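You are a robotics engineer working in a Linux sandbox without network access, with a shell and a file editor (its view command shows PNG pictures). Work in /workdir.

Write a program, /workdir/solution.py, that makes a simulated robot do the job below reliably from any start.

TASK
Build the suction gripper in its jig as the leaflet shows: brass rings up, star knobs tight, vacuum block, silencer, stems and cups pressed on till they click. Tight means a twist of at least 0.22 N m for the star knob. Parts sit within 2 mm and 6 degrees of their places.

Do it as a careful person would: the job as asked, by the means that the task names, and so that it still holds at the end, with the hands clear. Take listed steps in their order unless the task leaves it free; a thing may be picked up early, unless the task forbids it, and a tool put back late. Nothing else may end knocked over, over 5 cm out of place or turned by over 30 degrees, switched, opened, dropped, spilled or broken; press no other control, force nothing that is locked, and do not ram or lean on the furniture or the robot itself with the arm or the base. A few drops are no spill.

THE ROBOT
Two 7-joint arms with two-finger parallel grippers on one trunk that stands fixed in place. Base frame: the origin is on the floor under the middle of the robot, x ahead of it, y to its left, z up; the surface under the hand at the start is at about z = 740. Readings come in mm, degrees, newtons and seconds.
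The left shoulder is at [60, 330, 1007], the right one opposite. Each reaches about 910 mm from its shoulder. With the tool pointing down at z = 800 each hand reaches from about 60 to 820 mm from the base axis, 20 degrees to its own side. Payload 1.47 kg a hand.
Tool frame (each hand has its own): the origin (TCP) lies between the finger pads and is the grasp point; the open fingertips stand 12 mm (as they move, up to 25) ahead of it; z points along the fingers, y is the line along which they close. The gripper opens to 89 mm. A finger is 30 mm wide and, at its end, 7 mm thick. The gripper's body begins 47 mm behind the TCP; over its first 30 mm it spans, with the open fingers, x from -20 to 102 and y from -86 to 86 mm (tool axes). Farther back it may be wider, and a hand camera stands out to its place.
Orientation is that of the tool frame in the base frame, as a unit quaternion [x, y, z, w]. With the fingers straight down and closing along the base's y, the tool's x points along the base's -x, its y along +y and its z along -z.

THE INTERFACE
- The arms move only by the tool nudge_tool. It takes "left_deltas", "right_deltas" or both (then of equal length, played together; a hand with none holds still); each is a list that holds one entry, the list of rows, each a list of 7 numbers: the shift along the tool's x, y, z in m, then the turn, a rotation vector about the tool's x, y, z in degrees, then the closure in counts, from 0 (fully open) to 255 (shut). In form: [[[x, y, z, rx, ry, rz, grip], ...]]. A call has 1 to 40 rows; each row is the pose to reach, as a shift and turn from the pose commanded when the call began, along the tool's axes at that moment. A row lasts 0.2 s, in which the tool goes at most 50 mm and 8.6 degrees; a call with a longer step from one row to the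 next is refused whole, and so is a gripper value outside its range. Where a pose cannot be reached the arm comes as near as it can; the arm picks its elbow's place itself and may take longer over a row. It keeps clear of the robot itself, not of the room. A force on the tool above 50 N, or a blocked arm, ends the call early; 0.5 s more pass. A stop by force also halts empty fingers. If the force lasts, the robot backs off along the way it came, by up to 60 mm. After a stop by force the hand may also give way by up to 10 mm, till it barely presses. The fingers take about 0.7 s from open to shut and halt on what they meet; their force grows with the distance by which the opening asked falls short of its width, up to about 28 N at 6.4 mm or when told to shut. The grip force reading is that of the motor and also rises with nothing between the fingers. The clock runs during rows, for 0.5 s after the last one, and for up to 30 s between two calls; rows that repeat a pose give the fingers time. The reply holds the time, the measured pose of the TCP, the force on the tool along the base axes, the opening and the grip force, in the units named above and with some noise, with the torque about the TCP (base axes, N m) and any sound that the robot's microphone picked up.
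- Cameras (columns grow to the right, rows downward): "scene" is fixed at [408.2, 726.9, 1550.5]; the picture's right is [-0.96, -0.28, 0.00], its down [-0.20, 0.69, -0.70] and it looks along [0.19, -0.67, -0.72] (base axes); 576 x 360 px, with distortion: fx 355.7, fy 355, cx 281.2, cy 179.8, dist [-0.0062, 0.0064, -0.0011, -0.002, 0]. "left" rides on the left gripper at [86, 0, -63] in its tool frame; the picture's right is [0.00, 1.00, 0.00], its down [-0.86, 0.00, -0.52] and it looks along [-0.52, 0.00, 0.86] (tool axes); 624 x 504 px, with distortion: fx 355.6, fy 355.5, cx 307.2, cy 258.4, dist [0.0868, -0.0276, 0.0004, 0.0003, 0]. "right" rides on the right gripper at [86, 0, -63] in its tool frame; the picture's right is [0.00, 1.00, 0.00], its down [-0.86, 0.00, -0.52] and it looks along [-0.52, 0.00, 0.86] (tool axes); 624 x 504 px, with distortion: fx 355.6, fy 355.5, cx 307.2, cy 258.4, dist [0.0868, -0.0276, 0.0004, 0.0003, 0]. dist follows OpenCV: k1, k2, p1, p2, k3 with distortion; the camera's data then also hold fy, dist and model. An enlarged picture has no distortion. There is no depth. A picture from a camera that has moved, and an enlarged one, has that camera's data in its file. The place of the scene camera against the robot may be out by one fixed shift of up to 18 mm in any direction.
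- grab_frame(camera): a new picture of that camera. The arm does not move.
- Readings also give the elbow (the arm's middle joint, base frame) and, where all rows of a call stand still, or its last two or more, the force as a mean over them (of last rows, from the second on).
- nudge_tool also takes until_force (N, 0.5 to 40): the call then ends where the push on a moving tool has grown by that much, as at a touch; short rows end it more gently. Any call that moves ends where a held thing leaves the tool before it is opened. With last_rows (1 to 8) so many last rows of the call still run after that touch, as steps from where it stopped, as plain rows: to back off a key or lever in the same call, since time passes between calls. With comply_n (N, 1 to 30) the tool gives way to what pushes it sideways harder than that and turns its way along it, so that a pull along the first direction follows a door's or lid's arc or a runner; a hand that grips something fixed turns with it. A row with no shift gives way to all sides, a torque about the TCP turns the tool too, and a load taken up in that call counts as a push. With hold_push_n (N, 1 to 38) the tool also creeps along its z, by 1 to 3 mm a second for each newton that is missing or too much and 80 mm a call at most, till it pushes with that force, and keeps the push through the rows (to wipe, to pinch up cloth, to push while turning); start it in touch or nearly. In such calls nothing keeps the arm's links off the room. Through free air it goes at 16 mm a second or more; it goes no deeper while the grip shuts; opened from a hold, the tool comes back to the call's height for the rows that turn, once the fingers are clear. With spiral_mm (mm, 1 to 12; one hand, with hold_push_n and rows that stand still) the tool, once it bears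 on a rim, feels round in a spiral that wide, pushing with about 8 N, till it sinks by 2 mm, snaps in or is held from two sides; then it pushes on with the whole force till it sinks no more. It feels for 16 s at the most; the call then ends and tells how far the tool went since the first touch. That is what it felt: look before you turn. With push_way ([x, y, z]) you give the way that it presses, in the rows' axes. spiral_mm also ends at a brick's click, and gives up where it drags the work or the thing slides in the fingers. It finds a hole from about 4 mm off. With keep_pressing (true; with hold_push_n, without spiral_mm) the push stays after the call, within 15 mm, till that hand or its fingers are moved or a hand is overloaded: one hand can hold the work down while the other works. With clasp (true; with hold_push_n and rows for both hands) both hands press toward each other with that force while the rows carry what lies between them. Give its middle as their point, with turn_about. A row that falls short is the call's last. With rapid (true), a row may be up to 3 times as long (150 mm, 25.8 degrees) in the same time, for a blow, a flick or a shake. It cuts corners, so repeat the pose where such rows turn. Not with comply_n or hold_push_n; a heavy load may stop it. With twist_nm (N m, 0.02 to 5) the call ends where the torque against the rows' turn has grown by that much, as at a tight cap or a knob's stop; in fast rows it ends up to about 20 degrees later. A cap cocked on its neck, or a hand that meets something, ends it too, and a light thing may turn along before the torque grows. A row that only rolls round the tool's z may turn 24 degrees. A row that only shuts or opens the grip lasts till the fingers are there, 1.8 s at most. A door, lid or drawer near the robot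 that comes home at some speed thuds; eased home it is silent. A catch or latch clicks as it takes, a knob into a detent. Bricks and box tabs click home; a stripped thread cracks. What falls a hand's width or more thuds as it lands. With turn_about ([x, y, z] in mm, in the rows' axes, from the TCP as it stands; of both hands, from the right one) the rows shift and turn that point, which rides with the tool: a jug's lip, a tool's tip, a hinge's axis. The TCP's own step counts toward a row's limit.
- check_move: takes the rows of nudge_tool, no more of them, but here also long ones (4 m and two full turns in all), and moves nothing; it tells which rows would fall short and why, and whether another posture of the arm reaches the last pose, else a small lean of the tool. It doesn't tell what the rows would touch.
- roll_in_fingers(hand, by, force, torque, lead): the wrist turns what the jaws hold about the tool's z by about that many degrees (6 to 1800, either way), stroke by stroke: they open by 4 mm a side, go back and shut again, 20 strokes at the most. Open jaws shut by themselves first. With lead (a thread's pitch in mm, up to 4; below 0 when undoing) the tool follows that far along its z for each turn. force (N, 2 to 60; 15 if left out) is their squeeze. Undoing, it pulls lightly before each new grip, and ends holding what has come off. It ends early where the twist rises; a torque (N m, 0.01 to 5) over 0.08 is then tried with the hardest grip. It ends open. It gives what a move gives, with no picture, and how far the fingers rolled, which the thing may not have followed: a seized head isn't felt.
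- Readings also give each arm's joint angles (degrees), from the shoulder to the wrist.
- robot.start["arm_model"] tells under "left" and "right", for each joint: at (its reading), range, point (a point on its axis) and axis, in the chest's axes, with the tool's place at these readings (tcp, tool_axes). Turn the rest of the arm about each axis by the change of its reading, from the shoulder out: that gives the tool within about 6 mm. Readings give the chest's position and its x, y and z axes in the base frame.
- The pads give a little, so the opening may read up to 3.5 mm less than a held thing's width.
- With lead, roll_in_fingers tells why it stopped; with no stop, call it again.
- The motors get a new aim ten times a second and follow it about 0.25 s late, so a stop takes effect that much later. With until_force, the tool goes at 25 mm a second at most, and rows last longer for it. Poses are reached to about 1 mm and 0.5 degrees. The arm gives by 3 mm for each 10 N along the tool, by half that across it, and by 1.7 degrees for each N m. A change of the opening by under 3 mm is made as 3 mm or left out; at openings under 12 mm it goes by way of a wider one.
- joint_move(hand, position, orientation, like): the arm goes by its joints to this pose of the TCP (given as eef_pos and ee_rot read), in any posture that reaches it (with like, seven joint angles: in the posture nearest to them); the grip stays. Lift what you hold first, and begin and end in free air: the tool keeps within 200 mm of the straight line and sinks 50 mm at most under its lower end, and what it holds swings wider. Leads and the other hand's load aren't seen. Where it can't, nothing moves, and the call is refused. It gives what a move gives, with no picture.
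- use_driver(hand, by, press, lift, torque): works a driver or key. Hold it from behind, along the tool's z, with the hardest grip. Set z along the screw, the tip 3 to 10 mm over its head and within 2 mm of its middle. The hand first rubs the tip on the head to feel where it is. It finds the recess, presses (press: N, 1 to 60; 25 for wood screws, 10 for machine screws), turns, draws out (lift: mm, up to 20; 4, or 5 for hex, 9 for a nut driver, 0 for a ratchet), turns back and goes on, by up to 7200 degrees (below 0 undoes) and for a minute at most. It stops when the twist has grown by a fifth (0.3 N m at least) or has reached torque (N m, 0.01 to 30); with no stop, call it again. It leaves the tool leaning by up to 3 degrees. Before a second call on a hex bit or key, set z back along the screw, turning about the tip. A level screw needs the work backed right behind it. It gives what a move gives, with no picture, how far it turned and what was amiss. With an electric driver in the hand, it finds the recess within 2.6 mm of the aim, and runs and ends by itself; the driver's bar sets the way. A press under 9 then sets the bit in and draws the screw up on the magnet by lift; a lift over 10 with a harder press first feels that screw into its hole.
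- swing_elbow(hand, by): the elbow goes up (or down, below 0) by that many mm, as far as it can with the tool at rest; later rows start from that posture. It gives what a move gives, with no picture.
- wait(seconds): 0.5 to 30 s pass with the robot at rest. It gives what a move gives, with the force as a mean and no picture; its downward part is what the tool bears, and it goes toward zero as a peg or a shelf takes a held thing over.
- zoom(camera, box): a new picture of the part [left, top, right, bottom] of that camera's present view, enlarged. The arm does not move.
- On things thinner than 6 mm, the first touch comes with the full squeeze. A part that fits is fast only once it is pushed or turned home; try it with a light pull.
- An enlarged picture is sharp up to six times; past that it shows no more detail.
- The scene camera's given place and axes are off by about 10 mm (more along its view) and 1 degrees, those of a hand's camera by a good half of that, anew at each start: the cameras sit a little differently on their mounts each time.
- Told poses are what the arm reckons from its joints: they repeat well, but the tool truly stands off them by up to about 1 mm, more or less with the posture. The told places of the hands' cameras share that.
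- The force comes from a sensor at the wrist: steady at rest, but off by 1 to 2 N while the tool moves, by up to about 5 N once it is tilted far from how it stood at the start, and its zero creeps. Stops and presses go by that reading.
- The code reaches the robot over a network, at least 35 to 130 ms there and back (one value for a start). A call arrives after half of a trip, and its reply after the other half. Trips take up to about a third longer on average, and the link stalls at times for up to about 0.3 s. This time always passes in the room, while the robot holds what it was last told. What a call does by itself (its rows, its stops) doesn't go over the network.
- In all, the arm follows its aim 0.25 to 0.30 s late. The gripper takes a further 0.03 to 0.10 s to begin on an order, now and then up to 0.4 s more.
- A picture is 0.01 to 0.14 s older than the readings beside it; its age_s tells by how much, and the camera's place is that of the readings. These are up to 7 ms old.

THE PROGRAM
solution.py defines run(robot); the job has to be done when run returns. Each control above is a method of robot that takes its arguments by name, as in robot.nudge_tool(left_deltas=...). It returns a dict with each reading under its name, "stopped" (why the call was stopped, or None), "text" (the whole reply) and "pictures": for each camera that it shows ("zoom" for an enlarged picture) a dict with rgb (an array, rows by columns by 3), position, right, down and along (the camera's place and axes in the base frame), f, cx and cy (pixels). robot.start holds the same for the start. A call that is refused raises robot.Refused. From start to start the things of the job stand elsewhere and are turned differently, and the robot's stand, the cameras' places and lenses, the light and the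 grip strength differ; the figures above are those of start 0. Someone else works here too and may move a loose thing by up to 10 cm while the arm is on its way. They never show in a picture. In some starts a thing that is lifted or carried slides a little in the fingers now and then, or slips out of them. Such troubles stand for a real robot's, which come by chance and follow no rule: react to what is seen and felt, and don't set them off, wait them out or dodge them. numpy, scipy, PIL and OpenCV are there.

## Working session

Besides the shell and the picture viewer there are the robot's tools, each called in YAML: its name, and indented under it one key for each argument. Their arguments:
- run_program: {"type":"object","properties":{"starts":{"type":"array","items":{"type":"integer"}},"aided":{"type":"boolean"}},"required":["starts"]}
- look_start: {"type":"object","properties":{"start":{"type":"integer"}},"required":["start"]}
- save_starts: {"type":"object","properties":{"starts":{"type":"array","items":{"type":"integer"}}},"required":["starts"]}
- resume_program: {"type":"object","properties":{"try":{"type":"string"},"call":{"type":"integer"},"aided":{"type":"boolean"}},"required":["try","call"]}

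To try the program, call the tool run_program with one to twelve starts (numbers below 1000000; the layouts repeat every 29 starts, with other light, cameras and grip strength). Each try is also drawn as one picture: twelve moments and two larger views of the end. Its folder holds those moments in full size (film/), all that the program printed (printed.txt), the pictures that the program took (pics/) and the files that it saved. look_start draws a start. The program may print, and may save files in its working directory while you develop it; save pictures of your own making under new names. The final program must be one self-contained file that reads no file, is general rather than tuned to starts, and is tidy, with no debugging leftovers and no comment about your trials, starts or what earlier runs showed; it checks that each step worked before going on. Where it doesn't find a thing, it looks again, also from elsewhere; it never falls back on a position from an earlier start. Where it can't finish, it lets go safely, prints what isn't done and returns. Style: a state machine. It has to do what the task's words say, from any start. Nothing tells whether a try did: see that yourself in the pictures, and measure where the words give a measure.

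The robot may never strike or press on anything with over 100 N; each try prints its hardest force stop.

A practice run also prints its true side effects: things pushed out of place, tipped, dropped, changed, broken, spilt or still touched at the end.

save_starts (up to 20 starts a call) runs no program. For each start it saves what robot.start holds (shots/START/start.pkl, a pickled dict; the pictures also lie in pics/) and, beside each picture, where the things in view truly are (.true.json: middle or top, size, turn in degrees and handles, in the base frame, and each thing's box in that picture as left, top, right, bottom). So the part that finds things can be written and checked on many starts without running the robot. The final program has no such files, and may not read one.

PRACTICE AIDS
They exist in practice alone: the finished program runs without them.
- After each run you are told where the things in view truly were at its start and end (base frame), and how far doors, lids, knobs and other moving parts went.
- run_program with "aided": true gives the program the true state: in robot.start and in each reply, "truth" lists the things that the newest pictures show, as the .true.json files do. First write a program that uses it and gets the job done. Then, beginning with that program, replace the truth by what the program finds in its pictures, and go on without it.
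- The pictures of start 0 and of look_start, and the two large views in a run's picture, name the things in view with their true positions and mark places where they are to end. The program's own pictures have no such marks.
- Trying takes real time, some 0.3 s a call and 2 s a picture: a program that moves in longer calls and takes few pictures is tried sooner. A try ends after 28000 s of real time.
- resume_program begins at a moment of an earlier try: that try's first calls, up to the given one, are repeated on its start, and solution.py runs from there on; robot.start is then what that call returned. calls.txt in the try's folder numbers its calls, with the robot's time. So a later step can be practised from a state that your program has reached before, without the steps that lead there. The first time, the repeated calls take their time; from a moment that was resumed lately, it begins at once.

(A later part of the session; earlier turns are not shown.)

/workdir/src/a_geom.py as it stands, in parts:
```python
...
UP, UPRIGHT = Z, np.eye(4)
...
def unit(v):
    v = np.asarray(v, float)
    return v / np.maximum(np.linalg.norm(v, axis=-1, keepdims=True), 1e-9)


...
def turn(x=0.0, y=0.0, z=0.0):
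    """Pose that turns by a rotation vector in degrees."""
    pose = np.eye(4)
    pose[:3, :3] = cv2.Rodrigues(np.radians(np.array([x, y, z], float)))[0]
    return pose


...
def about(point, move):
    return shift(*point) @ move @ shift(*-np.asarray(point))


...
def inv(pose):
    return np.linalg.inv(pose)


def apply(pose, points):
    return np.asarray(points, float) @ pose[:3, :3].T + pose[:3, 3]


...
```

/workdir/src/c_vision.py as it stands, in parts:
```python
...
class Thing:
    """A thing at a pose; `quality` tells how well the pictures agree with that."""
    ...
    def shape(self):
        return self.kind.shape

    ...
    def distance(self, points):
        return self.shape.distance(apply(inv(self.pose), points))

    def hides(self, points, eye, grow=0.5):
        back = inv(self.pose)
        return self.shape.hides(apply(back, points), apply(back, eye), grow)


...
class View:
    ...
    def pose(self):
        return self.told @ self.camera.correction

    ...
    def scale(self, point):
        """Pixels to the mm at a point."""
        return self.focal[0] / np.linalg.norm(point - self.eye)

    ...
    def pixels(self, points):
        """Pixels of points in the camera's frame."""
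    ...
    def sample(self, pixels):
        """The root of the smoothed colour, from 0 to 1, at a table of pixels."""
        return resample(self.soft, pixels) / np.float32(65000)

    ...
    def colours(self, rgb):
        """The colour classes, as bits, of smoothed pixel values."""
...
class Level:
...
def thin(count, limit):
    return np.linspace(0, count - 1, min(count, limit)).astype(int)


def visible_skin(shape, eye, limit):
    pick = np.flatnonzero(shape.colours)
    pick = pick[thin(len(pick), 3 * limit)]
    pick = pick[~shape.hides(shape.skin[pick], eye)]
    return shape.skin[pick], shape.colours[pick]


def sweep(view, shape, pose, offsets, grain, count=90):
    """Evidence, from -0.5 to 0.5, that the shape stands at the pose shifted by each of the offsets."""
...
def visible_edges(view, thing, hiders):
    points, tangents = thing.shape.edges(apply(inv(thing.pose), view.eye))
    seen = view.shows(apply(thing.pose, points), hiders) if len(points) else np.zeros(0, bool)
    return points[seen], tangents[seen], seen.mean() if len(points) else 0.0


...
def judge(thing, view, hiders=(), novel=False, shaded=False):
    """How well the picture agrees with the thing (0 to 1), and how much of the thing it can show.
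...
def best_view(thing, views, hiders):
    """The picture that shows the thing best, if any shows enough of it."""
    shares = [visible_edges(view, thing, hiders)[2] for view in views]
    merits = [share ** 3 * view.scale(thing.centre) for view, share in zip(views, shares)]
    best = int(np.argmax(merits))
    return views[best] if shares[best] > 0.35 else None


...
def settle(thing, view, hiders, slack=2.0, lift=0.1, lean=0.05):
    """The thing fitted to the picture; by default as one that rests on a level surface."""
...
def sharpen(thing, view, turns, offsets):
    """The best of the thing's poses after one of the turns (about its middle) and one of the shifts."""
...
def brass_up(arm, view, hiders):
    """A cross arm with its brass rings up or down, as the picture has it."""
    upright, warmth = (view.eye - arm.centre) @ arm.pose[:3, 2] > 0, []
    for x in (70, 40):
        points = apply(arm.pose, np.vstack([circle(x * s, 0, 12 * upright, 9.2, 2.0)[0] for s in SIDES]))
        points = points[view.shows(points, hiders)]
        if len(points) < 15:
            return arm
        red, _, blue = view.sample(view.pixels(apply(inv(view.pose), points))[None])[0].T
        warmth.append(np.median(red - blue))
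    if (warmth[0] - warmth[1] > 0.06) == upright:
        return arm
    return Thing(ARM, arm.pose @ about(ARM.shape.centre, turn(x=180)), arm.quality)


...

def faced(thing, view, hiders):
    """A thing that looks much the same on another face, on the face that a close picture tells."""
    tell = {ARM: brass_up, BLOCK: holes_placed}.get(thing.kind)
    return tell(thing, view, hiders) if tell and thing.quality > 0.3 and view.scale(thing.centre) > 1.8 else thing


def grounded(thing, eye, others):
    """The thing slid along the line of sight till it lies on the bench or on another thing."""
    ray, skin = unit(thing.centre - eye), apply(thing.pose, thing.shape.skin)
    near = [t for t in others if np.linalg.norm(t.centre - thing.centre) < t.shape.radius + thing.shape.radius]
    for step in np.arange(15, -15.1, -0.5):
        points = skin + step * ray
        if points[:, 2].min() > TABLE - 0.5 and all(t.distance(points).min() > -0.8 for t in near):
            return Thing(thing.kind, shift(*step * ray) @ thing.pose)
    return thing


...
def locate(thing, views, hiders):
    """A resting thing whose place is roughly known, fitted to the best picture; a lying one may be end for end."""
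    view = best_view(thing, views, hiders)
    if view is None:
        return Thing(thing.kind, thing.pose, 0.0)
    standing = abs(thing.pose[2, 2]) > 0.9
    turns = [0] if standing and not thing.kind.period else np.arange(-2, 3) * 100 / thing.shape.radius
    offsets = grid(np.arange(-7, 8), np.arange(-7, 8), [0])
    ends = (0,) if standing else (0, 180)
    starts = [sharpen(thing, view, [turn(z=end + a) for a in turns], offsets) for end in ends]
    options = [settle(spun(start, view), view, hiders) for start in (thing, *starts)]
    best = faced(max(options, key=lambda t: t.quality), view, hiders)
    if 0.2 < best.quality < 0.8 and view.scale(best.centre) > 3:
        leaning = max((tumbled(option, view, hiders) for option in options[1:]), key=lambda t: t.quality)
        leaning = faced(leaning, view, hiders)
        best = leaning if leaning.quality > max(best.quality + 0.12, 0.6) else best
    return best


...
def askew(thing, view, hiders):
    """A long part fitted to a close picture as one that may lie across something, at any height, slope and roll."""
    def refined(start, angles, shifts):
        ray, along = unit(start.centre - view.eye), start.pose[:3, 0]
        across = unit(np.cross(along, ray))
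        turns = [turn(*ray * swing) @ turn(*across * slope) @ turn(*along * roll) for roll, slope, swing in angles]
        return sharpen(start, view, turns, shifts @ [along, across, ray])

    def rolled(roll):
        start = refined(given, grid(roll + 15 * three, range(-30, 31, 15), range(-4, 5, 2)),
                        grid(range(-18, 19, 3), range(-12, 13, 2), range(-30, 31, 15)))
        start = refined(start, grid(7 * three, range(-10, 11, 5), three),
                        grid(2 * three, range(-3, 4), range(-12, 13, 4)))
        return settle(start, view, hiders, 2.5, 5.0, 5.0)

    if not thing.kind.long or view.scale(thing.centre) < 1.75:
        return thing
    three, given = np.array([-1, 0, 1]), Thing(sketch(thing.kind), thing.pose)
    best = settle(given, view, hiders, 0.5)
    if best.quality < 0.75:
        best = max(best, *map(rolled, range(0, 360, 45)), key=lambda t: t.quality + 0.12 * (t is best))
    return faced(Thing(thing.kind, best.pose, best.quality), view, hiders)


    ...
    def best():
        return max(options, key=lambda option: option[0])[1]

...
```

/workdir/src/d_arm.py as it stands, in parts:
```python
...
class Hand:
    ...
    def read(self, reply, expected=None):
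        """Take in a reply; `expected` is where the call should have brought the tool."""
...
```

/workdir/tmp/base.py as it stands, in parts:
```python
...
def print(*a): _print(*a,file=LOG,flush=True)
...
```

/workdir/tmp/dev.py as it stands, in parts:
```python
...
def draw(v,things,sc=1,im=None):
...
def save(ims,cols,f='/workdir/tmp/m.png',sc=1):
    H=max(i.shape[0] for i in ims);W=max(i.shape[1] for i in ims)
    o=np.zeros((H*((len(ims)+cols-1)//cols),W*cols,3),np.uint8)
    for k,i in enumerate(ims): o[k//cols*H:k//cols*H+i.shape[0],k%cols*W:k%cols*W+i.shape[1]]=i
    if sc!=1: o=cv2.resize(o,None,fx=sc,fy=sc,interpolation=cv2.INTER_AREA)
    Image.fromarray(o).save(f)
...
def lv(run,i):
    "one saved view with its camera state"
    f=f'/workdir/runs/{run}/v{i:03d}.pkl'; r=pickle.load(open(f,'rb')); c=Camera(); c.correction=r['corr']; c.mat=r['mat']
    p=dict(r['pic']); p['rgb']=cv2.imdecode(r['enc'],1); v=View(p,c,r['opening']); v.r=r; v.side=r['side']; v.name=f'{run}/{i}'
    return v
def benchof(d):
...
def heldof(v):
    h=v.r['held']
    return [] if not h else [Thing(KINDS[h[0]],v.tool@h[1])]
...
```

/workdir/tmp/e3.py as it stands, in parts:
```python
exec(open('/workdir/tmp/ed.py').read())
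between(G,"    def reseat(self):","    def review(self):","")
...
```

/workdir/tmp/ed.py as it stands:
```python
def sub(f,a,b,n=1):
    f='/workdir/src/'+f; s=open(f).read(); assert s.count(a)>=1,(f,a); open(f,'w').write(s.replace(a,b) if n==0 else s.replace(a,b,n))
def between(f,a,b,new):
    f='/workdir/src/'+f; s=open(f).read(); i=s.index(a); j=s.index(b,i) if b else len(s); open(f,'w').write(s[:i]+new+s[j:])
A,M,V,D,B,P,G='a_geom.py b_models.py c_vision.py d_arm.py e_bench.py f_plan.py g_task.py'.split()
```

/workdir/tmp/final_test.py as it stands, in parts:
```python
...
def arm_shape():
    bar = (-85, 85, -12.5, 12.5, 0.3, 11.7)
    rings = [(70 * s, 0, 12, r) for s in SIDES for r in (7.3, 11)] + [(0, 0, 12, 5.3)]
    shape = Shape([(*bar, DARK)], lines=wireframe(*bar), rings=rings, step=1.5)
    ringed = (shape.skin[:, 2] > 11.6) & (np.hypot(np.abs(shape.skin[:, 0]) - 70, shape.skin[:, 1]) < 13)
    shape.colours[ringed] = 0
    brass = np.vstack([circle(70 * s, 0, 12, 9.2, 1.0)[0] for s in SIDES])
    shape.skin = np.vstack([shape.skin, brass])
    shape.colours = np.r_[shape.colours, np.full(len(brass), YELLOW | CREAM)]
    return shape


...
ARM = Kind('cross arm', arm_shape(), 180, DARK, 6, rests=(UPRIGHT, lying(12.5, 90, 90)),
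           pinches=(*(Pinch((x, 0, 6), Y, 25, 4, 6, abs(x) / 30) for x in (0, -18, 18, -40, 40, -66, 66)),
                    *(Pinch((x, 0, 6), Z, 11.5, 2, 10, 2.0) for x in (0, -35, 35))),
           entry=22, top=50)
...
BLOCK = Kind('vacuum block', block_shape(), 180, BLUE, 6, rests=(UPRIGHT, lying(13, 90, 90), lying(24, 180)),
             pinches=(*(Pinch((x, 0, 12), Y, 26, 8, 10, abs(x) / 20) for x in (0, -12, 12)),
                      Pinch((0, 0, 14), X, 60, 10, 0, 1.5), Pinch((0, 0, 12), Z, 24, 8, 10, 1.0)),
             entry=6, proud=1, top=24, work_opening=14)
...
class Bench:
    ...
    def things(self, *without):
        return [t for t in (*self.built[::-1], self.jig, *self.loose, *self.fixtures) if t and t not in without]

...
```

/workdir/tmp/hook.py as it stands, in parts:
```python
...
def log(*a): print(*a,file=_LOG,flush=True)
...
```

```bash
cd /workdir && grep -v "^    [0-9]" runs/056_start76/log.txt | sed -n '/call 96 /,$p' | grep -v "      view" | head -42 | cut -c1-230
```

```text
STATE choose t=159.7 call 96 real=284 cpu=52 rss=384 
STATE pick t=159.7 call 96 real=285 cpu=53 rss=384 cross arm l at [473. 263. 746.] q 0.83 tilt 0 w 25/37 sw 0 cost 0.0 least 1.0 -> seat [570.  84. 790.] tilt 0 op 37 sw 0 cost 1.0
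  CONFIRM cross arm  q 0.97 moved 0.7 
SETBACK Dropped('a part slipped out of the fingers')
STATE recover t=172.2 call 104 real=298 cpu=53 rss=384 Dropped('a part slipped out of the fingers')
  MISFIT cross arm [202.3   6.2   0.3  61. ]
STATE search t=175.1 call 106 real=301 cpu=53 rss=384 
  CONFIRM 
  CONFIRM cup stem  q 0.78 moved 6.8 
  FOUND {}  arm:0.96 beam:0.95 jig:0.87 knob:0.88 knob:0.85 lock:0.96  cup:0.81  cup:0.75  cup:0.75  cup:0.72 stem:0.77 stem:0.73 stem:0.72 ncer:0.68 stem:0.78  arm:0.96 rack:4.95 bin:1.41 flet:2.40
STATE choose t=188.7 call 114 real=334 cpu=68 rss=384 
STATE pick t=188.7 call 114 real=343 cpu=76 rss=384 cross arm l at [484. 254. 753.] q 0.96 tilt 0 w 12/24 sw 0 cost 2.0 least 1.0 -> SPOT [452. -80. 940.] tilt 90 op 24 sw 0 cost 9.4
  CONFIRM cross arm  q 0.80 moved 0.7 
STATE choose t=207.5 call 118 real=354 cpu=76 rss=384 
STATE pick t=207.5 call 118 real=362 cpu=83 rss=384 cross arm l at [485. 255. 753.] q 0.80 tilt 0 w 12/24 sw 0 cost 2.0 least 1.0 -> SPOT [452. -80. 940.] tilt 90 op 24 sw 0 cost 9.4
  CONFIRM cross arm GONE q 0.80 moved 0.0 
STATE search t=220.3 call 122 real=378 cpu=89 rss=384 
  CONFIRM star knob  q 0.74 moved 0.7 
  FOUND {}  arm:0.96 beam:0.95 jig:0.87 knob:0.74 knob:0.85 lock:0.96  cup:0.81  cup:0.75  cup:0.75  cup:0.72 stem:0.77 stem:0.73 stem:0.72 ncer:0.68 stem:0.78  arm:0.67 rack:4.95 bin:1.41 flet:2.40
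STATE choose t=227.5 call 126 real=394 cpu=97 rss=384 
STATE pick t=227.5 call 126 real=402 cpu=105 rss=384 cross arm l at [471. 234. 753.] q 0.67 tilt 0 w 12/24 sw 0 cost 2.0 least 1.0 -> SPOT [452. -80. 940.] tilt 90 op 24 sw 0 cost 9.4
  CONFIRM cross arm  q 0.58 moved 10.0 
STATE choose t=246.9 call 130 real=418 cpu=110 rss=384 
STATE pick t=246.9 call 130 real=426 cpu=118 rss=384 cross arm l at [477. 242. 753.] q 0.58 tilt 0 w 12/24 sw 0 cost 2.0 least 1.0 -> SPOT [452. -80. 940.] tilt 90 op 24 sw 0 cost 9.4
  CONFIRM cross arm  q 0.65 moved 1.2 
STATE choose t=265.4 call 134 real=443 cpu=123 rss=384 
STATE pick t=265.4 call 134 real=451 cpu=130 rss=384 cross arm l at [476. 241. 753.] q 0.65 tilt 0 w 12/24 sw 0 cost 2.0 least 1.0 -> SPOT [452. -80. 940.] tilt 90 op 24 sw 0 cost 9.4
  CONFIRM cross arm  q 0.51 moved 5.6 
STATE choose t=283.4 call 138 real=468 cpu=136 rss=384 
STATE pick t=283.4 call 138 real=477 cpu=144 rss=384 cross arm l at [473. 237. 753.] q 0.51 tilt 0 w 12/24 sw 0 cost 2.0 least 1.0 -> SPOT [452. -80. 940.] tilt 90 op 24 sw 0 cost 9.4
  CONFIRM cross arm GONE q 0.51 moved 0.0 
STATE search t=302.1 call 142 real=494 cpu=149 rss=384 
  CONFIRM 
  CONFIRM cup stem  q 0.76 moved 0.3 
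  FOUND {}  arm:0.96 beam:0.95 jig:0.87 knob:0.74 knob:0.85 lock:0.96  cup:0.81  cup:0.75  cup:0.75  cup:0.72 stem:0.77 stem:0.73 stem:0.72 ncer:0.68 stem:0.76  arm:0.95 rack:4.95 bin:1.41 flet:2.40
STATE choose t=324.8 call 150 real=532 cpu=165 rss=384 
STATE pick t=324.8 call 150 real=539 cpu=172 rss=384 cross arm l at [484. 254. 753.] q 0.95 tilt 0 w 12/24 sw 0 cost 2.0 least 1.0 -> SPOT [452. -80. 940.] tilt 90 op 24 sw 0 cost 9.4
  CONFIRM cross arm  q 0.90 moved 0.6 
STATE choose t=343.7 call 154 real=549 cpu=173 rss=384 
STATE pick t=343.7 call 154 real=555 cpu=178 rss=384 cross arm l at [485. 255. 753.] q 0.90 tilt 0 w 12/24 sw 0 cost 2.0 least 1.0 -> SPOT [452. -80. 940.] tilt 90 op 24 sw 0 cost 9.4
  CONFIRM cross arm GONE q 0.90 moved 0.0 
STATE search t=355.1 call 158 real=568 cpu=182 rss=384 
```

```bash
cd /workdir && grep -n "STATE\|      view" runs/056_start76/log.txt | sed -n '/call 96 /,$p' | head -44 | awk '{ if ($2=="view") printf "%s ", $3; else printf "\n%s %s: ", $2, $5 }'
```

```text
choose 96: 
pick 96: 42 43 
recover 104: 
search 106: 44 45 46 47 48 49 
choose 114: 
pick 114: 50 51 
choose 118: 
pick 118: 52 53 
search 122: 54 55 56 
choose 126: 
pick 126: 57 58 
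choose 130: 
pick 130: 59 60 
choose 134: 
pick 134: 61 62 
choose 138: 
pick 138: 63 64 
search 142: 65 66 67 
```

```bash
cd /workdir && cat > tmp/t6.py <<'E'
exec(open('/workdir/tmp/dev.py').read())
ims=[]
for i in (47,51,53,58):
    v=lv('056_start76',i); B=benchof(v.r['bench']); a=[t for t in B.loose if t.kind is ARM]
    ims.append(draw(v,a)); print(i,[(t.centre,t.pose[:3,2]) for t in a], v.tool[:3,3], v.eye)
save(ims,2)
E
python3 tmp/t6.py
```

```text
47 [] [603.58 284.58 969.37] [ 687.36  267.36 1036.74]
51 [(array([484.47, 254.24, 752.58]), array([ 0.83, -0.55, -0.  ]))] [463.82 221.03 838.48] [422.06 150.17 909.81]
53 [(array([485.  , 254.7 , 752.59]), array([-0.83,  0.55, -0.  ]))] [506.43 287.26 839.58] [548.02 358.13 911.  ]
58 [(array([470.53, 234.27, 752.51]), array([-0.83,  0.55,  0.  ]))] [490.75 262.77 838.68] [532.57 333.38 910.22]
```

View /workdir/tmp/m.png

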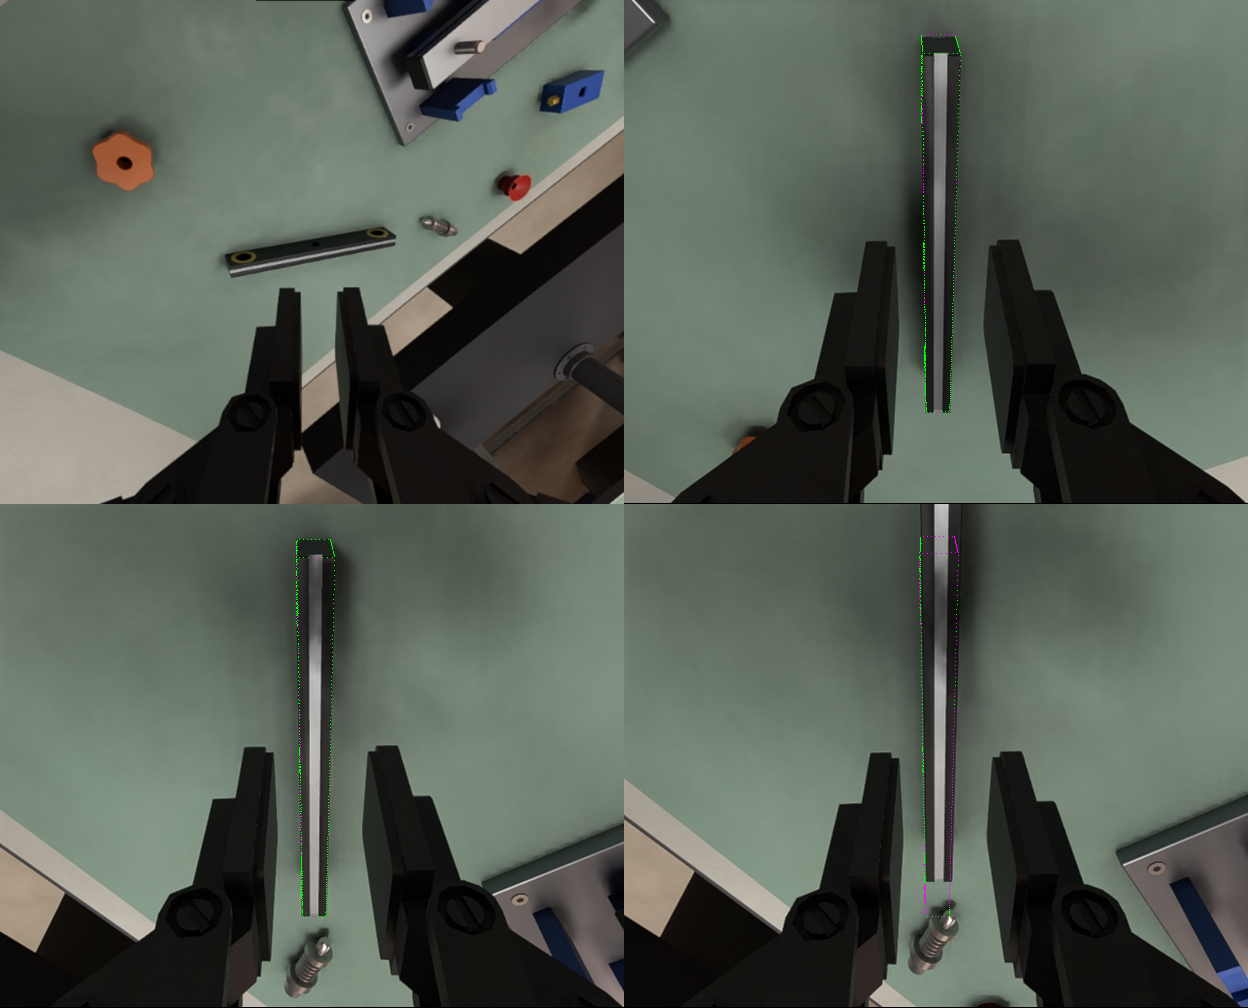

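```bash
cd /workdir && cat > tmp/t7.py <<'E'
exec(open('/workdir/tmp/dev.py').read())
L=open('/workdir/runs/056_start76/log.txt').read().split('\n')
picks=[int(L[j].split()[1]) for i,l in enumerate(L) if l.startswith('STATE pick') for j in [next(j for j in range(i,len(L)) if L[j].startswith('      view'))]]
picks=[p for p in picks if p>=50]
v=lv('056_start76',51); T0=next(t for t in benchof(v.r['bench']).loose if t.kind is ARM)
for n in picks[:int(sys.argv[1])]:
    V=[lv('056_start76',n),lv('056_start76',n+1)]; B=benchof(V[0].r['bench']); a=next((t for t in B.loose if t.kind is ARM),None)
    o=B.things(a); out=[]
    for start in (a,T0):
        s1=locate(start,V,o); s2=askew(s1,best_view(start,V,o),o)
        out.append(' '.join('[d %.1f z %+.2f q %.2f]'%(np.linalg.norm(s.centre-T0.centre),s.pose[:3,2]@start.pose[:3,2],s.quality) for s in (s1,s2)))
    print(n,'from d %.1f'%np.linalg.norm(a.centre-T0.centre),*out,sep=' | ',flush=True)
E
python3 tmp/t7.py 8
python3 - <<'E'
exec(open('/workdir/tmp/dev.py').read())
v=lv('056_start76',51); T0=next(t for t in benchof(v.r['bench']).loose if t.kind is ARM)
for x in (-70,-40,0,40,70):
  for s in (-1,1):
    P=apply(T0.pose,[(x,12.5*s,z) for z in np.arange(0,12.1,0.5)])
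    if P[0,2]<750: continue
    rgb=255*v.sample(v.pixels(apply(inv(v.pose),P))[None])**2
    print(x,rgb[0,:,1].round().astype(int).tolist())
E
```

```text
50 | from d 0.0 | [d 0.8 z -1.00 q 0.80] [d 0.7 z -1.00 q 0.80] | [d 0.8 z -1.00 q 0.80] [d 0.7 z -1.00 q 0.80]
52 | from d 0.7 | [d 0.7 z -1.00 q 0.40] [d 16.7 z +0.99 q 0.73] | [d 0.7 z +1.00 q 0.39] [d 21.2 z -1.00 q 0.65]
57 | from d 24.4 | [d 14.3 z -1.00 q 0.38] [d 14.4 z -1.00 q 0.58] | [d 1.0 z +1.00 q 0.63] [d 1.0 z +1.00 q 0.70]
59 | from d 14.4 | [d 15.5 z -1.00 q 0.69] [d 15.5 z -1.00 q 0.65] | [d 0.1 z -1.00 q 0.85] [d 0.2 z -1.00 q 0.88]
61 | from d 15.5 | [d 21.1 z -1.00 q 0.50] [d 21.2 z -1.00 q 0.51] | [d 0.9 z +1.00 q 0.53] [d 28.8 z -1.00 q 0.74]
63 | from d 21.2 | [d 15.2 z -1.00 q 0.59] [d 16.4 z -1.00 q 0.56] | [d 0.7 z -1.00 q 0.80] [d 0.7 z -1.00 q 0.81]
71 | from d 0.2 | [d 0.7 z -1.00 q 0.83] [d 0.6 z -1.00 q 0.90] | [d 0.7 z -1.00 q 0.82] [d 0.6 z -1.00 q 0.90]
73 | from d 0.6 | [d 4.1 z -1.00 q 0.42] [d 35.2 z +1.00 q 0.73] | [d 0.9 z +1.00 q 0.76] [d 0.9 z +1.00 q 0.77]
-70 [53, 36, 37, 36, 35, 34, 33, 34, 59, 111, 121, 122, 123, 122, 121, 117, 92, 62, 60, 60, 55, 49, 43, 39, 45]
-40 [47, 38, 37, 37, 36, 36, 35, 36, 65, 113, 123, 126, 130, 132, 132, 129, 92, 50, 39, 36, 32, 29, 27, 25, 29]
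0 [48, 32, 28, 27, 26, 24, 22, 23, 49, 85, 96, 97, 99, 100, 101, 96, 72, 42, 29, 25, 23, 22, 22, 20, 20]
40 [57, 33, 25, 23, 22, 20, 19, 25, 52, 79, 87, 89, 92, 94, 95, 89, 65, 37, 27, 25, 25, 24, 24, 25, 36]
70 [78, 42, 28, 25, 24, 23, 23, 30, 57, 85, 92, 93, 95, 97, 97, 89, 63, 36, 28, 28, 28, 28, 28, 40, 76]
```

```bash
cd /workdir && cat > tmp/e.py <<'E'
exec(open('/workdir/tmp/ed.py').read())
sub(M,"    shape.colours[ringed] = 0\n","    groove = (np.abs(shape.skin[:, 1]) > 12.4) & (np.abs(shape.skin[:, 2] - 6) < 2)\n    shape.colours[ringed | groove] = 0\n")
sub(V,'''    """A cross arm with its brass rings up or down, as the picture has it."""
    upright, warmth = (view.eye - arm.centre) @ arm.pose[:3, 2] > 0, []
''','''    """A cross arm with its brass rings up or down, as the picture has it, unless it shows the arm edge-on."""
    facing = unit(view.eye - arm.centre) @ arm.pose[:3, 2]
    upright, warmth = facing > 0, []
''')
sub(V,"        if len(points) < 15:\n            return arm\n","        if len(points) < 15 or abs(facing) < 0.2:\n            return arm\n")
between(V,"def faced(","def grounded(",'''def faced(thing, former, view, hiders):
    """A thing that looks much the same on another face: on the face that a close picture tells, else as before."""
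    tell = {ARM: brass_up, BLOCK: holes_placed}.get(thing.kind)
    if not tell or thing.quality < 0.3 or view.scale(thing.centre) < 1.8:
        return thing
    flips = [thing.pose @ about(thing.shape.centre, turn(*180 * axis)) for axis in (0 * X, X, Y, Z)]
    pose = max(flips, key=lambda flip: np.sum(flip[:3, :3] * former.pose[:3, :3]))
    return tell(replace(thing, pose=pose), view, hiders)


''')
sub(V,"faced(max(options, key=lambda t: t.quality), view, hiders)","faced(max(options, key=lambda t: t.quality), thing, view, hiders)")
sub(V,"leaning = faced(leaning, view, hiders)","leaning = faced(leaning, thing, view, hiders)")
sub(V,"return faced(Thing(thing.kind, best.pose, best.quality), view, hiders)","return faced(Thing(thing.kind, best.pose, best.quality), thing, view, hiders)")
E
cat tmp/ed.py; python3 tmp/e.py; grep -n "faced(\|def grounded" src/*.py; python3 tmp/t7.py 8
```

```text
def sub(f,a,b,n=1):
    f='/workdir/src/'+f; s=open(f).read(); assert s.count(a)>=1,(f,a); open(f,'w').write(s.replace(a,b) if n==0 else s.replace(a,b,n))
def between(f,a,b,new):
    f='/workdir/src/'+f; s=open(f).read(); i=s.index(a); j=s.index(b,i) if b else len(s); open(f,'w').write(s[:i]+new+s[j:])
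A,M,V,D,B,P,G='a_geom.py b_models.py c_vision.py d_arm.py e_bench.py f_plan.py g_task.py'.split()
src/c_vision.py:463:def faced(thing, former, view, hiders):
src/c_vision.py:473:def grounded(thing, eye, others):
src/c_vision.py:503:    best = faced(max(options, key=lambda t: t.quality), thing, view, hiders)
src/c_vision.py:506:        leaning = faced(leaning, thing, view, hiders)
src/c_vision.py:541:    return faced(Thing(thing.kind, best.pose, best.quality), thing, view, hiders)
50 | from d 0.0 | [d 0.8 z +1.00 q 0.82] [d 0.7 z +1.00 q 0.66] | [d 0.8 z +1.00 q 0.82] [d 0.7 z +1.00 q 0.66]
52 | from d 0.7 | [d 0.8 z +1.00 q 0.39] [d 0.7 z +1.00 q 0.56] | [d 4.7 z +1.00 q 0.39] [d 16.2 z +0.99 q 0.78]
57 | from d 24.4 | [d 13.8 z +1.00 q 0.37] [d 13.2 z +1.00 q 0.37] | [d 1.0 z +1.00 q 0.72] [d 1.0 z +1.00 q 0.77]
59 | from d 14.4 | [d 5.1 z +1.00 q 0.85] [d 5.2 z +1.00 q 0.65] | [d 0.3 z +1.00 q 0.86] [d 0.2 z +1.00 q 0.84]
61 | from d 15.5 | [d 7.1 z +1.00 q 0.66] [d 34.0 z +1.00 q 0.85] | [d 1.6 z +1.00 q 0.47] [d 37.3 z -0.96 q 0.65]
63 | from d 21.2 | [d 13.0 z +1.00 q 0.62] [d 19.2 z +1.00 q 0.59] | [d 0.7 z +1.00 q 0.83] [d 0.7 z +1.00 q 0.62]
71 | from d 0.2 | [d 0.7 z +1.00 q 0.84] [d 0.6 z +1.00 q 0.72] | [d 0.7 z +1.00 q 0.84] [d 0.6 z +1.00 q 0.71]
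73 | from d 0.6 | [d 0.9 z +1.00 q 0.79] [d 41.2 z +0.97 q 0.62] | [d 0.9 z +1.00 q 0.79] [d 0.9 z +1.00 q 0.83]
```

```bash
cd /workdir && cat > tmp/e.py <<'E'
exec(open('/workdir/tmp/ed.py').read())
between(V,"def visible_skin(","def sweep(",'''def visible_skin(shape, eye, limit):
    """Points of the coloured skin that the eye sees, and not at a graze, and their colours."""
    pick = np.flatnonzero(shape.colours)
    pick = pick[thin(len(pick), 3 * limit)]
    skin = shape.skin[pick]
    facing = shape.distance(skin + unit(eye - skin)) - shape.distance(skin)
    pick = pick[(facing > 0.15) & ~shape.hides(skin, eye)]
    return shape.skin[pick], shape.colours[pick]


''')
E
python3 tmp/e.py; python3 tmp/t7.py 8; cat > tmp/t8.py <<'E'
exec(open('/workdir/tmp/dev.py').read())
v=lv('056_start76',51); T0=next(t for t in benchof(v.r['bench']).loose if t.kind is ARM); ims=[]
for n in (52,61):
    V=[lv('056_start76',n),lv('056_start76',n+1)]; B=benchof(V[0].r['bench']); a=next((t for t in B.loose if t.kind is ARM),None); o=B.things(a)
    s1=locate(T0,V,o); bv=best_view(T0,V,o); s2=askew(s1,bv,o); print(bv.wide,bv.scale(T0.centre),visible_edges(bv,s1,o)[2])
    for s in (s1,s2):
        plain=replace(ARM,shape=copy(ARM.shape)); plain.shape.colours=0*plain.shape.colours
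        print(n,s.centre,s.pose[:3,0],s.pose[:3,2],'q %.2f edges %.2f'%(judge(s,bv,o)[0],judge(Thing(plain,s.pose),bv,o)[0]))
        ims.append(draw(bv,[s],2)[:,500:780])
save(ims,4)
E
python3 tmp/t8.py
```

```text
50 | from d 0.0 | [d 0.7 z +1.00 q 0.91] [d 0.7 z +1.00 q 0.94] | [d 0.7 z +1.00 q 0.91] [d 0.7 z +1.00 q 0.94]
52 | from d 0.7 | [d 0.7 z +1.00 q 0.86] [d 0.7 z +1.00 q 0.94] | [d 5.6 z +1.00 q 0.82] [d 1.0 z +1.00 q 0.94]
57 | from d 24.4 | [d 12.9 z +1.00 q 0.82] [d 12.3 z +1.00 q 0.81] | [d 1.0 z +1.00 q 0.91] [d 1.0 z +1.00 q 0.91]
59 | from d 14.4 | [d 15.5 z +1.00 q 0.89] [d 15.6 z +1.00 q 0.81] | [d 0.3 z +1.00 q 0.92] [d 0.3 z +1.00 q 0.96]
61 | from d 15.5 | [d 2.8 z +1.00 q 0.85] [d 2.6 z +1.00 q 0.88] | [d 1.2 z +1.00 q 0.94] [d 1.2 z +1.00 q 0.88]
63 | from d 21.2 | [d 14.2 z +1.00 q 0.68] [d 1.2 z +1.00 q 0.95] | [d 0.6 z +1.00 q 0.88] [d 0.6 z +1.00 q 0.94]
71 | from d 0.2 | [d 0.6 z +1.00 q 0.92] [d 0.6 z +1.00 q 0.93] | [d 0.6 z +1.00 q 0.92] [d 0.6 z +1.00 q 0.94]
73 | from d 0.6 | [d 0.7 z +1.00 q 0.83] [d 0.9 z +1.00 q 0.90] | [d 0.9 z +1.00 q 0.91] [d 0.9 z +1.00 q 0.87]
False 2.4056292162943875 1.0
52 [481.3  249.66 752.61] [0.55 0.83 0.  ] [ 0.83 -0.55 -0.  ] q 0.72 edges 0.72
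52 [484.87 254.93 751.91] [ 0.55  0.83 -0.01] [ 0.83 -0.55 -0.01] q 0.90 edges 0.90
True 1.872670082091169 1.0
61 [485.02 255.3  752.62] [0.55 0.83 0.  ] [ 0.83 -0.55  0.  ] q 0.89 edges 0.89
61 [484.95 255.32 752.64] [0.55 0.83 0.  ] [ 0.83 -0.55  0.  ] q 0.85 edges 0.85
```

View /workdir/tmp/m.png

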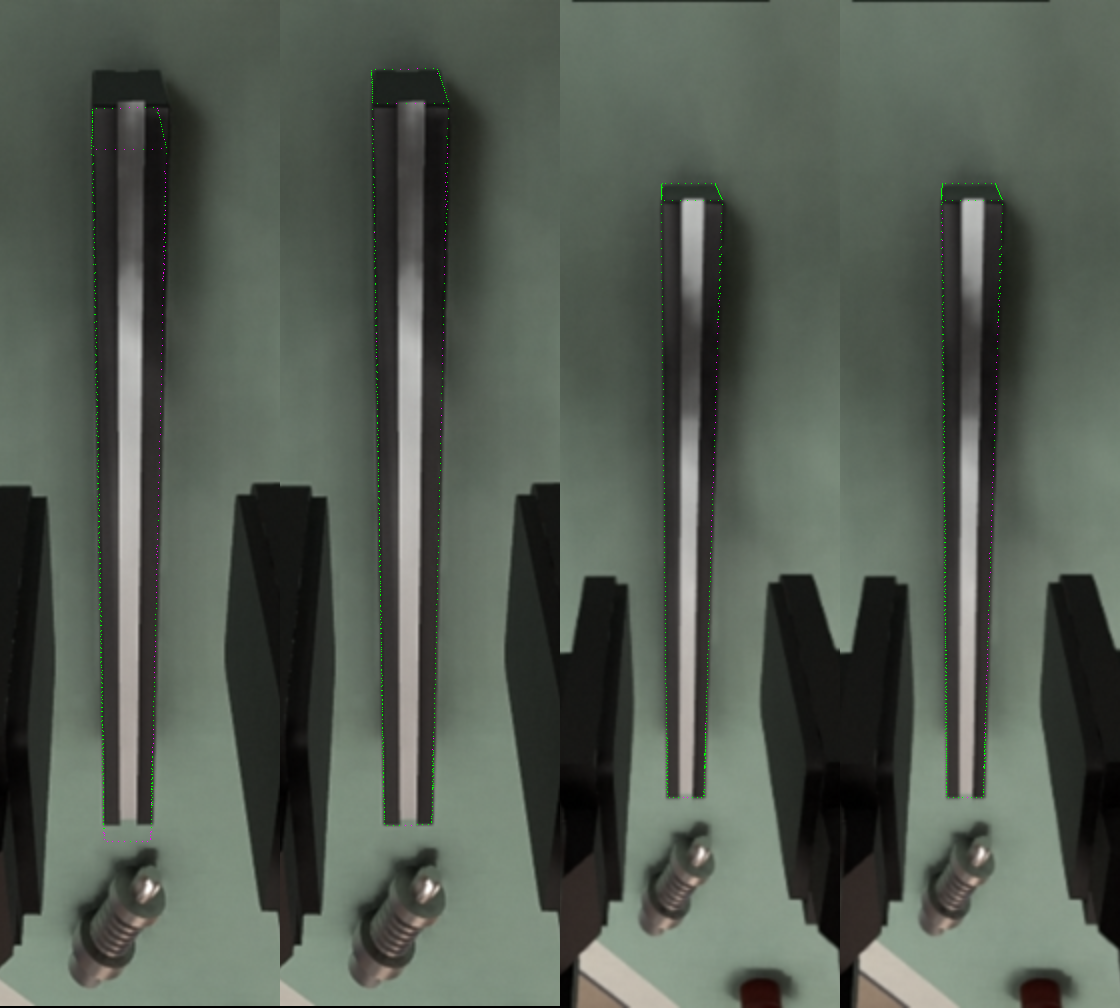

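```bash
cd /workdir && cat > tmp/e.py <<'E'
exec(open('/workdir/tmp/ed.py').read())
sub(V,"""    best = settle(given, view, hiders, 0.5)
""","""    slid = sharpen(given, view, [UPRIGHT], np.outer(np.arange(-30, 31), given.pose[:3, 0]))
    best = settle(given, view, hiders, 0.5)
    best = max(best, settle(slid, view, hiders), key=lambda t: t.quality + 0.04 * (t is best))
""")
E
python3 tmp/e.py; python3 tmp/t7.py 12; cat tmp/x1.py; ls runs/056_start76/s01[0-2]*; sed -n '/call 104 /,/call 114 /p' runs/056_start76/log.txt | grep "#" | cut -c1-160
```

```text
50 | from d 0.0 | [d 0.7 z +1.00 q 0.91] [d 0.7 z +1.00 q 0.94] | [d 0.7 z +1.00 q 0.91] [d 0.7 z +1.00 q 0.94]
52 | from d 0.7 | [d 0.7 z +1.00 q 0.86] [d 0.7 z +1.00 q 0.94] | [d 5.6 z +1.00 q 0.82] [d 0.7 z +1.00 q 0.82]
57 | from d 24.4 | [d 12.9 z +1.00 q 0.82] [d 12.3 z +1.00 q 0.81] | [d 1.0 z +1.00 q 0.91] [d 1.0 z +1.00 q 0.91]
59 | from d 14.4 | [d 15.5 z +1.00 q 0.89] [d 0.4 z +1.00 q 0.91] | [d 0.3 z +1.00 q 0.92] [d 0.3 z +1.00 q 0.96]
61 | from d 15.5 | [d 2.8 z +1.00 q 0.85] [d 0.7 z +1.00 q 0.96] | [d 1.2 z +1.00 q 0.94] [d 1.2 z +1.00 q 0.88]
63 | from d 21.2 | [d 14.2 z +1.00 q 0.68] [d 0.6 z +1.00 q 0.93] | [d 0.6 z +1.00 q 0.88] [d 0.6 z +1.00 q 0.94]
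71 | from d 0.2 | [d 0.6 z +1.00 q 0.92] [d 0.6 z +1.00 q 0.93] | [d 0.6 z +1.00 q 0.92] [d 0.6 z +1.00 q 0.94]
73 | from d 0.6 | [d 0.7 z +1.00 q 0.83] [d 0.9 z +1.00 q 0.90] | [d 0.9 z +1.00 q 0.91] [d 0.9 z +1.00 q 0.87]
81 | from d 0.3 | [d 0.5 z +1.00 q 0.89] [d 0.5 z +1.00 q 0.91] | [d 0.5 z +1.00 q 0.89] [d 0.5 z +1.00 q 0.92]
83 | from d 0.5 | [d 0.7 z +1.00 q 0.83] [d 0.7 z +1.00 q 0.91] | [d 0.7 z +1.00 q 0.94] [d 0.8 z +1.00 q 0.93]
85 | from d 0.8 | [d 0.4 z +1.00 q 0.91] [d 0.4 z +1.00 q 0.80] | [d 0.3 z +1.00 q 0.92] [d 0.4 z +1.00 q 0.85]
87 | from d 0.1 | [d 1.3 z +1.00 q 0.92] [d 1.3 z +1.00 q 0.92] | [d 1.3 z +1.00 q 0.90] [d 1.3 z +1.00 q 0.77]
def run(robot):
    b=restore(robot,'/workdir/runs/049_start52/s0209_choose.pkl')
    go_on(b,State.CHOOSE,lambda b:all(s.done for s in b.bench.seats[:5]))
runs/056_start76/s0106_search.pkl
runs/056_start76/s0114_choose.pkl
runs/056_start76/s0118_choose.pkl
runs/056_start76/s0122_search.pkl
runs/056_start76/s0126_choose.pkl
    173.4 #105 l move_fingers [474.3 262.7 822.7] err [0.1 0.  0. ] F [ 0.1 -0.2  0.2] T -0.01 op 11.9 J [ 12   4  -2 139   1  37  70] 
    175.1 #106 l recover [473.6 262.9 862.6] err [-0.6  0.2 -0.1] F [ 0.2 -0.6  0. ] T 0.0 op 11.9 J [ 12  -1  -2 137   0  44  70] 
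    177.1 #107 l drive [ 474.8  221.6 1001.8] err [ 0.5 -0.   0.2] F [ 0.3 -0.1  0.1] T 0.02 op 11.9 J [ 21   1   8 112 -27  84 126] 
    188.7 #111 l drive [602.  288.3 969.9] err [-0.3 -0.2 -0.4] F [-0.2 -0.3 -0.2] T -0.01 op 11.9 J [ -4  23   1  86  18  83 -40] 
```

```bash
cd /workdir && echo "== 75"; sed -n '/call 254 /,/call 262 /p' runs/056_start75/log.txt | head -3 | cut -c1-200; awk '/STATE pick.*vacuum block/{f=1} f&&!/^    [0-9]/{print} /STATE pick.*silencer/{if(f)exit}' runs/056_start75/log.txt | cut -c1-190 | uniq | grep -v "SINK.*False" | head -50; echo "== 74"; grep -n "#58[0-5] " runs/056_start74/log.txt | sed 's/J \[[^]]*\]//' | cut -c1-330
```

```text
== 75
STATE insert t=694.7 call 254 real=1131 cpu=118 rss=385 
    698.5 #255 l drive [469.4 -49.7 940.8] err [-0.3  0.3  0.4] F [ 0.2  0.  -1.1] T 0.0 op 26.1 J [ 44  18  -2  99   0  63 132] 
    699.5 #256 l drive [469.8 -50.1 880.9] err [0.  0.  0.4] F [ 0.2  0.4 -1.3] T 0.0 op 26.1 J [ 44  22  -1 103   1  55 132] 
STATE pick t=683.4 call 246 real=1117 cpu=118 rss=385 vacuum block l at [ 277. -220.  752.] q 0.94 tilt 0 w 26/38 sw 0 cost 0.0 least 1.0 -> seat [470. -50. 791.] tilt 0 op 38 sw 0 cost 0.1
      view 82 left 
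      view 83 left zoom
  CONFIRM vacuum block  q 0.99 moved 1.7 
STATE insert t=694.7 call 254 real=1131 cpu=118 rss=385 
      view 84 left 
      view 85 left zoom
  HELD vacuum block shift [-0.2  0.2 -0.1] turn [-0.1 -0.   0.5] q 1.00 
  DRIFT [0.5, 1.26, 0.37, 0.09, 0.28, 0.08] q 0.74 beam [-0.2  0.2  0.  -0.   0.  -0.4]
      view 86 left 
      view 87 left zoom
  HELD vacuum block shift [-0. -0. -0.] turn [ 0.1 -0.   0.1] q 1.00 
  DRIFT [0.27, 1.18, 0.24, 0.06, 0.23, 0.34] q 0.74 beam [-0.1  0.2  0.  -0.  -0.  -0.7]
      view 88 left 
      view 89 left zoom
  HELD vacuum block shift [-0.1 -0.   0.1] turn [ 0.3 -0.2  0. ] q 1.00 
  DRIFT [0.62, 1.13, 0.52, 0.04, 0.28, 0.35] q 0.67 beam [ 0.1  0.2  0.  -0.  -0.  -0.7]
SETBACK Setback('the part does not go into its seat')
STATE recover t=782.8 call 334 real=1323 cpu=120 rss=385 Setback('the part does not go into its seat')
STATE set_down t=784.4 call 335 real=1325 cpu=120 rss=385 
STATE search t=796.9 call 340 real=1347 cpu=120 rss=385 
      view 90 left 
      view 91 left zoom
  CONFIRM 
      view 92 left zoom
  FOUND {} knob:0.97 knob:0.99  arm:0.91  arm:0.90 beam:0.94 jig:0.89  cup:0.65  cup:0.70  cup:0.70  cup:0.66 stem:0.73 stem:0.67 stem:0.59 ncer:0.64 stem:0.72 lock:0.99 rack:2.20 bin:1.01 f
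STATE choose t=803.3 call 344 real=1361 cpu=125 rss=385 
STATE pick t=803.3 call 344 real=1361 cpu=125 rss=385 vacuum block r at [321. -39. 752.] q 0.99 tilt 0 w 26/38 sw 0 cost 0.0 least 1.0 -> seat [470. -50. 791.] tilt 0 op 38 sw 0 cost 0.1
      view 93 right 
      view 94 right zoom
  CONFIRM vacuum block  q 1.00 moved 1.2 
STATE insert t=825.7 call 353 real=1379 cpu=126 rss=385 
      view 95 right 
      view 96 right zoom
  HELD vacuum block shift [ 0.3 -0.1 -1.2] turn [-0.2  0.2  0.4] q 0.96 
  DRIFT [0.61, 0.34, 0.99, -0.56, -0.31, -0.0] q 0.93 beam [ 0.7  0.1  0.  -0.  -0.  -0.4]
  SINK vacuum block True h 1.0 [ 0.3 -0. ]
STATE inspect t=836.0 call 361 real=1399 cpu=127 rss=385 
      view 97 right 
      view 98 right zoom
  DRIFT [0.2, -0.46, 0.22, -0.02, -0.32, 0.04] q 0.89 beam [ 0.8  0.2  0.  -0.  -0.  -0.5]
  SEATED q 0.97 
  MISFIT vacuum block [0.8 1.  0.  0.3]
STATE fasten t=840.8 call 365 real=1405 cpu=128 rss=385 
  BEAR limit 42.0 peak 25 calls 11 clicked True
STATE inspect t=862.2 call 381 real=1443 cpu=128 rss=385 
      view 99 right 
      view 100 right zoom
  DRIFT [-0.03, -0.57, 0.05, -0.09, -0.23, 0.01] q 0.85 beam [ 0.7  0.3  0.  -0.  -0.  -0.5]
  SEATED q 0.99 
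== 74
800:    1132.8 #580 r drive [591.1 -15.5 921.2] err [ 0.2  0.  -0.1] F [ 0.6 -0.8 -0.3] T -0.01 op 42.3  
801:    1134.2 #581 r move_fingers [590.8 -15.3 921.4] err [-0.2  0.2  0.1] F [ 0.7 -0.8 -0.2] T -0.01 op 10.4  
808:    1136.4 #584 r press [590.5 -15.3 884.1] err [-0.2  0.3 -0. ] F [ 0.8 -0.7 -0.4] T 0.0 op 10.4  
809:    1138.1 #585 r press [591.2 -15.3 879.4] err [0.5 0.3 5.3] F [ 0.3 -0.9  0.9] T 0.0 op 10.4  stopped in row 6 (right hand): TOUCH
```

```bash
cd /workdir && grep "#\(25[7-9]\|26[0-9]\|27[0-9]\) " runs/056_start75/log.txt | sed 's/J \[[^]]*\]//' | cut -c1-150; echo; grep "#\(58[6-9]\|59[0-9]\|60[0-2]\) " runs/056_start74/log.txt | sed 's/J \[[^]]*\]//' | cut -c1-420; python3 - <<'E'
exec(open('/workdir/tmp/dev.py').read())
ims=[]
for i in (85,87,96):
    v=lv('056_start75',i); B=benchof(v.r['bench']); ims.append(draw(v,heldof(v)+B.things()))
save(ims,3)
E
```

```text
    700.9 #257 l insert [470.  -50.1 847. ] err [0.2 0.  0.5] F [ 0.3  0.  -1.5] T 0.01 op 26.1  
    702.5 #260 l sinks_in [470.  -49.4 828.1] err [-0.2 -0.3  0.2] F [ 0.   0.  -1.2] T 0.0 op 26.1  
    704.0 #261 l sinks_in [470.1 -49.4 822.9] err [-0.1 -0.3  4.5] F [ 0.8  0.1 -1.6] T -0.01 op 26.1  stopped in row 4 (left hand): TOUCH
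    705.0 #262 l sinks_in [470.1 -48.9 828.3] err [-0.1  0.2  0.4] F [ 0.5  0.4 -1.1] T 0.0 op 26.1  
    706.2 #263 l insert [470.2 -48.6 847.8] err [-0.   0.5  0.9] F [ 0.1  0.1 -0.9] T 0.0 op 26.1  
    707.9 #266 l sinks_in [470.  -48.8 828. ] err [-0.   0.1  0.3] F [ 0.1  0.  -0.9] T 0.01 op 26.1  
    709.3 #267 l sinks_in [469.7 -49.4 823.9] err [-0.3 -0.5  5.7] F [-0.3 -0.1 -0.2] T 0.0 op 26.1  stopped in row 4 (left hand): TOUCH
    710.3 #268 l sinks_in [471.  -48.7 827.7] err [ 1.   0.2 -0. ] F [ 0.2  0.2 -1. ] T 0.0 op 26.1  
    711.3 #269 l sinks_in [469.2 -48.1 827.7] err [ 0.6  0.8 -0. ] F [ 0.3  0.3 -1. ] T 0.0 op 26.1  
    712.8 #270 l sinks_in [469.8 -49.5 823.7] err [ 1.2 -0.6  5.5] F [0.4 0.1 0.4] T -0.02 op 26.1  stopped in row 4 (left hand): TOUCH
    713.8 #271 l sinks_in [467.9 -47.6 827.8] err [-0.7  1.3  0.1] F [ 0.1  0.1 -1. ] T 0.0 op 26.1  
    714.8 #272 l sinks_in [468.8 -49.  827.5] err [-0.3  0.9 -0.2] F [ 0.   0.2 -1. ] T 0.0 op 26.1  
    716.2 #273 l sinks_in [469.5 -49.4 823.8] err [0.4 0.5 5.6] F [ 2.5 -1.  -0.1] T -0.03 op 26.1  stopped in row 4 (left hand): TOUCH
    717.2 #274 l sinks_in [467.9 -50.  827.2] err [-1.2 -0.1 -0.5] F [ 0.3 -0.2 -0.9] T 0.0 op 26.1  
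    718.2 #275 l sinks_in [467.9 -47.6 828. ] err [-1.2  0.4  0.3] F [ 0.2  0.3 -0.9] T 0.0 op 26.1  
    719.6 #276 l sinks_in [469.  -48.5 824.7] err [-0.1 -0.5  6.5] F [ 1.2 -1.4 -0.2] T -0.02 op 26.1  stopped in row 4 (left hand): TOUCH
    720.6 #277 l sinks_in [467.9 -47.6 827.6] err [-1.2  0.4 -0.1] F [-0.1  0.2 -0.7] T 0.0 op 26.1  
    721.6 #278 l sinks_in [469.2 -50.2 827.4] err [-0.8  0.1 -0.3] F [-0.4  0.2 -0.9] T 0.0 op 26.1  
    722.9 #279 l sinks_in [469.3 -49.9 823.6] err [-0.7  0.4  5.4] F [ 0.1  0.5 -0.7] T 0.0 op 26.1  stopped in row 4 (left hand): TOUCH

    1139.3 #586 r bear_down [591.6 -15.2 878.9] err [0.9 0.4 1.3] F [ 0.7 -0.9  2.4] T 0.01 op 10.4  
    1140.5 #587 r bear_down [591.3 -15.4 878.9] err [0.8 0.4 2.8] F [ 1.  -0.6  3.9] T 0.0 op 10.4  
    1141.7 #588 r bear_down [591.4 -15.6 878.8] err [0.5 0.  1.7] F [ 0.8 -0.8  6.3] T 0.0 op 10.4  
    1142.9 #589 r bear_down [591.3 -15.4 878.7] err [0.6 0.5 3. ] F [ 1.  -1.   8.8] T 0.0 op 10.4  
    1144.1 #590 r bear_down [591.3 -15.3 878.6] err [0.3 0.4 1.7] F [ 0.8 -0.7 11.1] T 0.0 op 10.4  
    1145.3 #591 r bear_down [591.5 -15.2 878.6] err [0.9 0.6 3.1] F [ 0.3 -0.6 12.5] T -0.01 op 10.4  
    1146.5 #592 r bear_down [591.3 -15.3 878.6] err [0.5 0.1 1.8] F [ 1.2 -0.2 14.5] T 0.0 op 10.4  
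    1147.8 #593 r bear_down [591.3 -15.2 878.5] err [1.  0.3 3. ] F [ 1.4 -0.6 16.5] T 0.0 op 10.4  
    1149.0 #594 r bear_down [591.3 -15.1 878.4] err [0.8 0.3 1.7] F [ 0.7 -1.  19.2] T 0.01 op 10.4  
    1150.2 #595 r bear_down [591.  -15.2 878.4] err [1.4 0.5 3.1] F [ 1.9 -0.2 20. ] T 0.0 op 10.4  
    1151.4 #596 r bear_down [591.  -15.3 878.4] err [0.9 0.  1.8] F [ 3.2 -0.5 21.7] T 0.0 op 10.4  
    1152.6 #597 r bear_down [590.9 -15.4 878.3] err [1.3 0.1 3. ] F [ 3.5 -1.  23.8] T 0.0 op 10.4  
    1153.8 #598 r bear_down [590.7 -15.2 878.3] err [0.6 0.5 1.8] F [ 5.   0.4 24.5] T 0.0 op 10.4  
    1155.0 #599 r bear_down [591.1 -15.4 878.1] err [1.5 0.2 2.9] F [ 4.9 -0.6 26.7] T 0.0 op 10.4  
    1156.2 #600 r bear_down [591.1 -15.4 878. ] err [0.7 0.2 1.7] F [ 5.2  0.2 29. ] T 0.0 op 10.4  
    1157.4 #601 r bear_down [590.9 -15.4 877.9] err [1.2 0.2 3. ] F [ 6.   0.  30.2] T 0.0 op 10.4  
    1159.2 #602 r bear_down [590.3 -15.5 877.4] err [ 4.1  0.7 10.3] F [ 0.4 -1.   1.7] T 0.0 op 9.9  heard: snap stopped in row 3 (right hand): the force on the tool passed its limit at 50 N (the readings are from after the stop); the commanded pose is now the measured one
```

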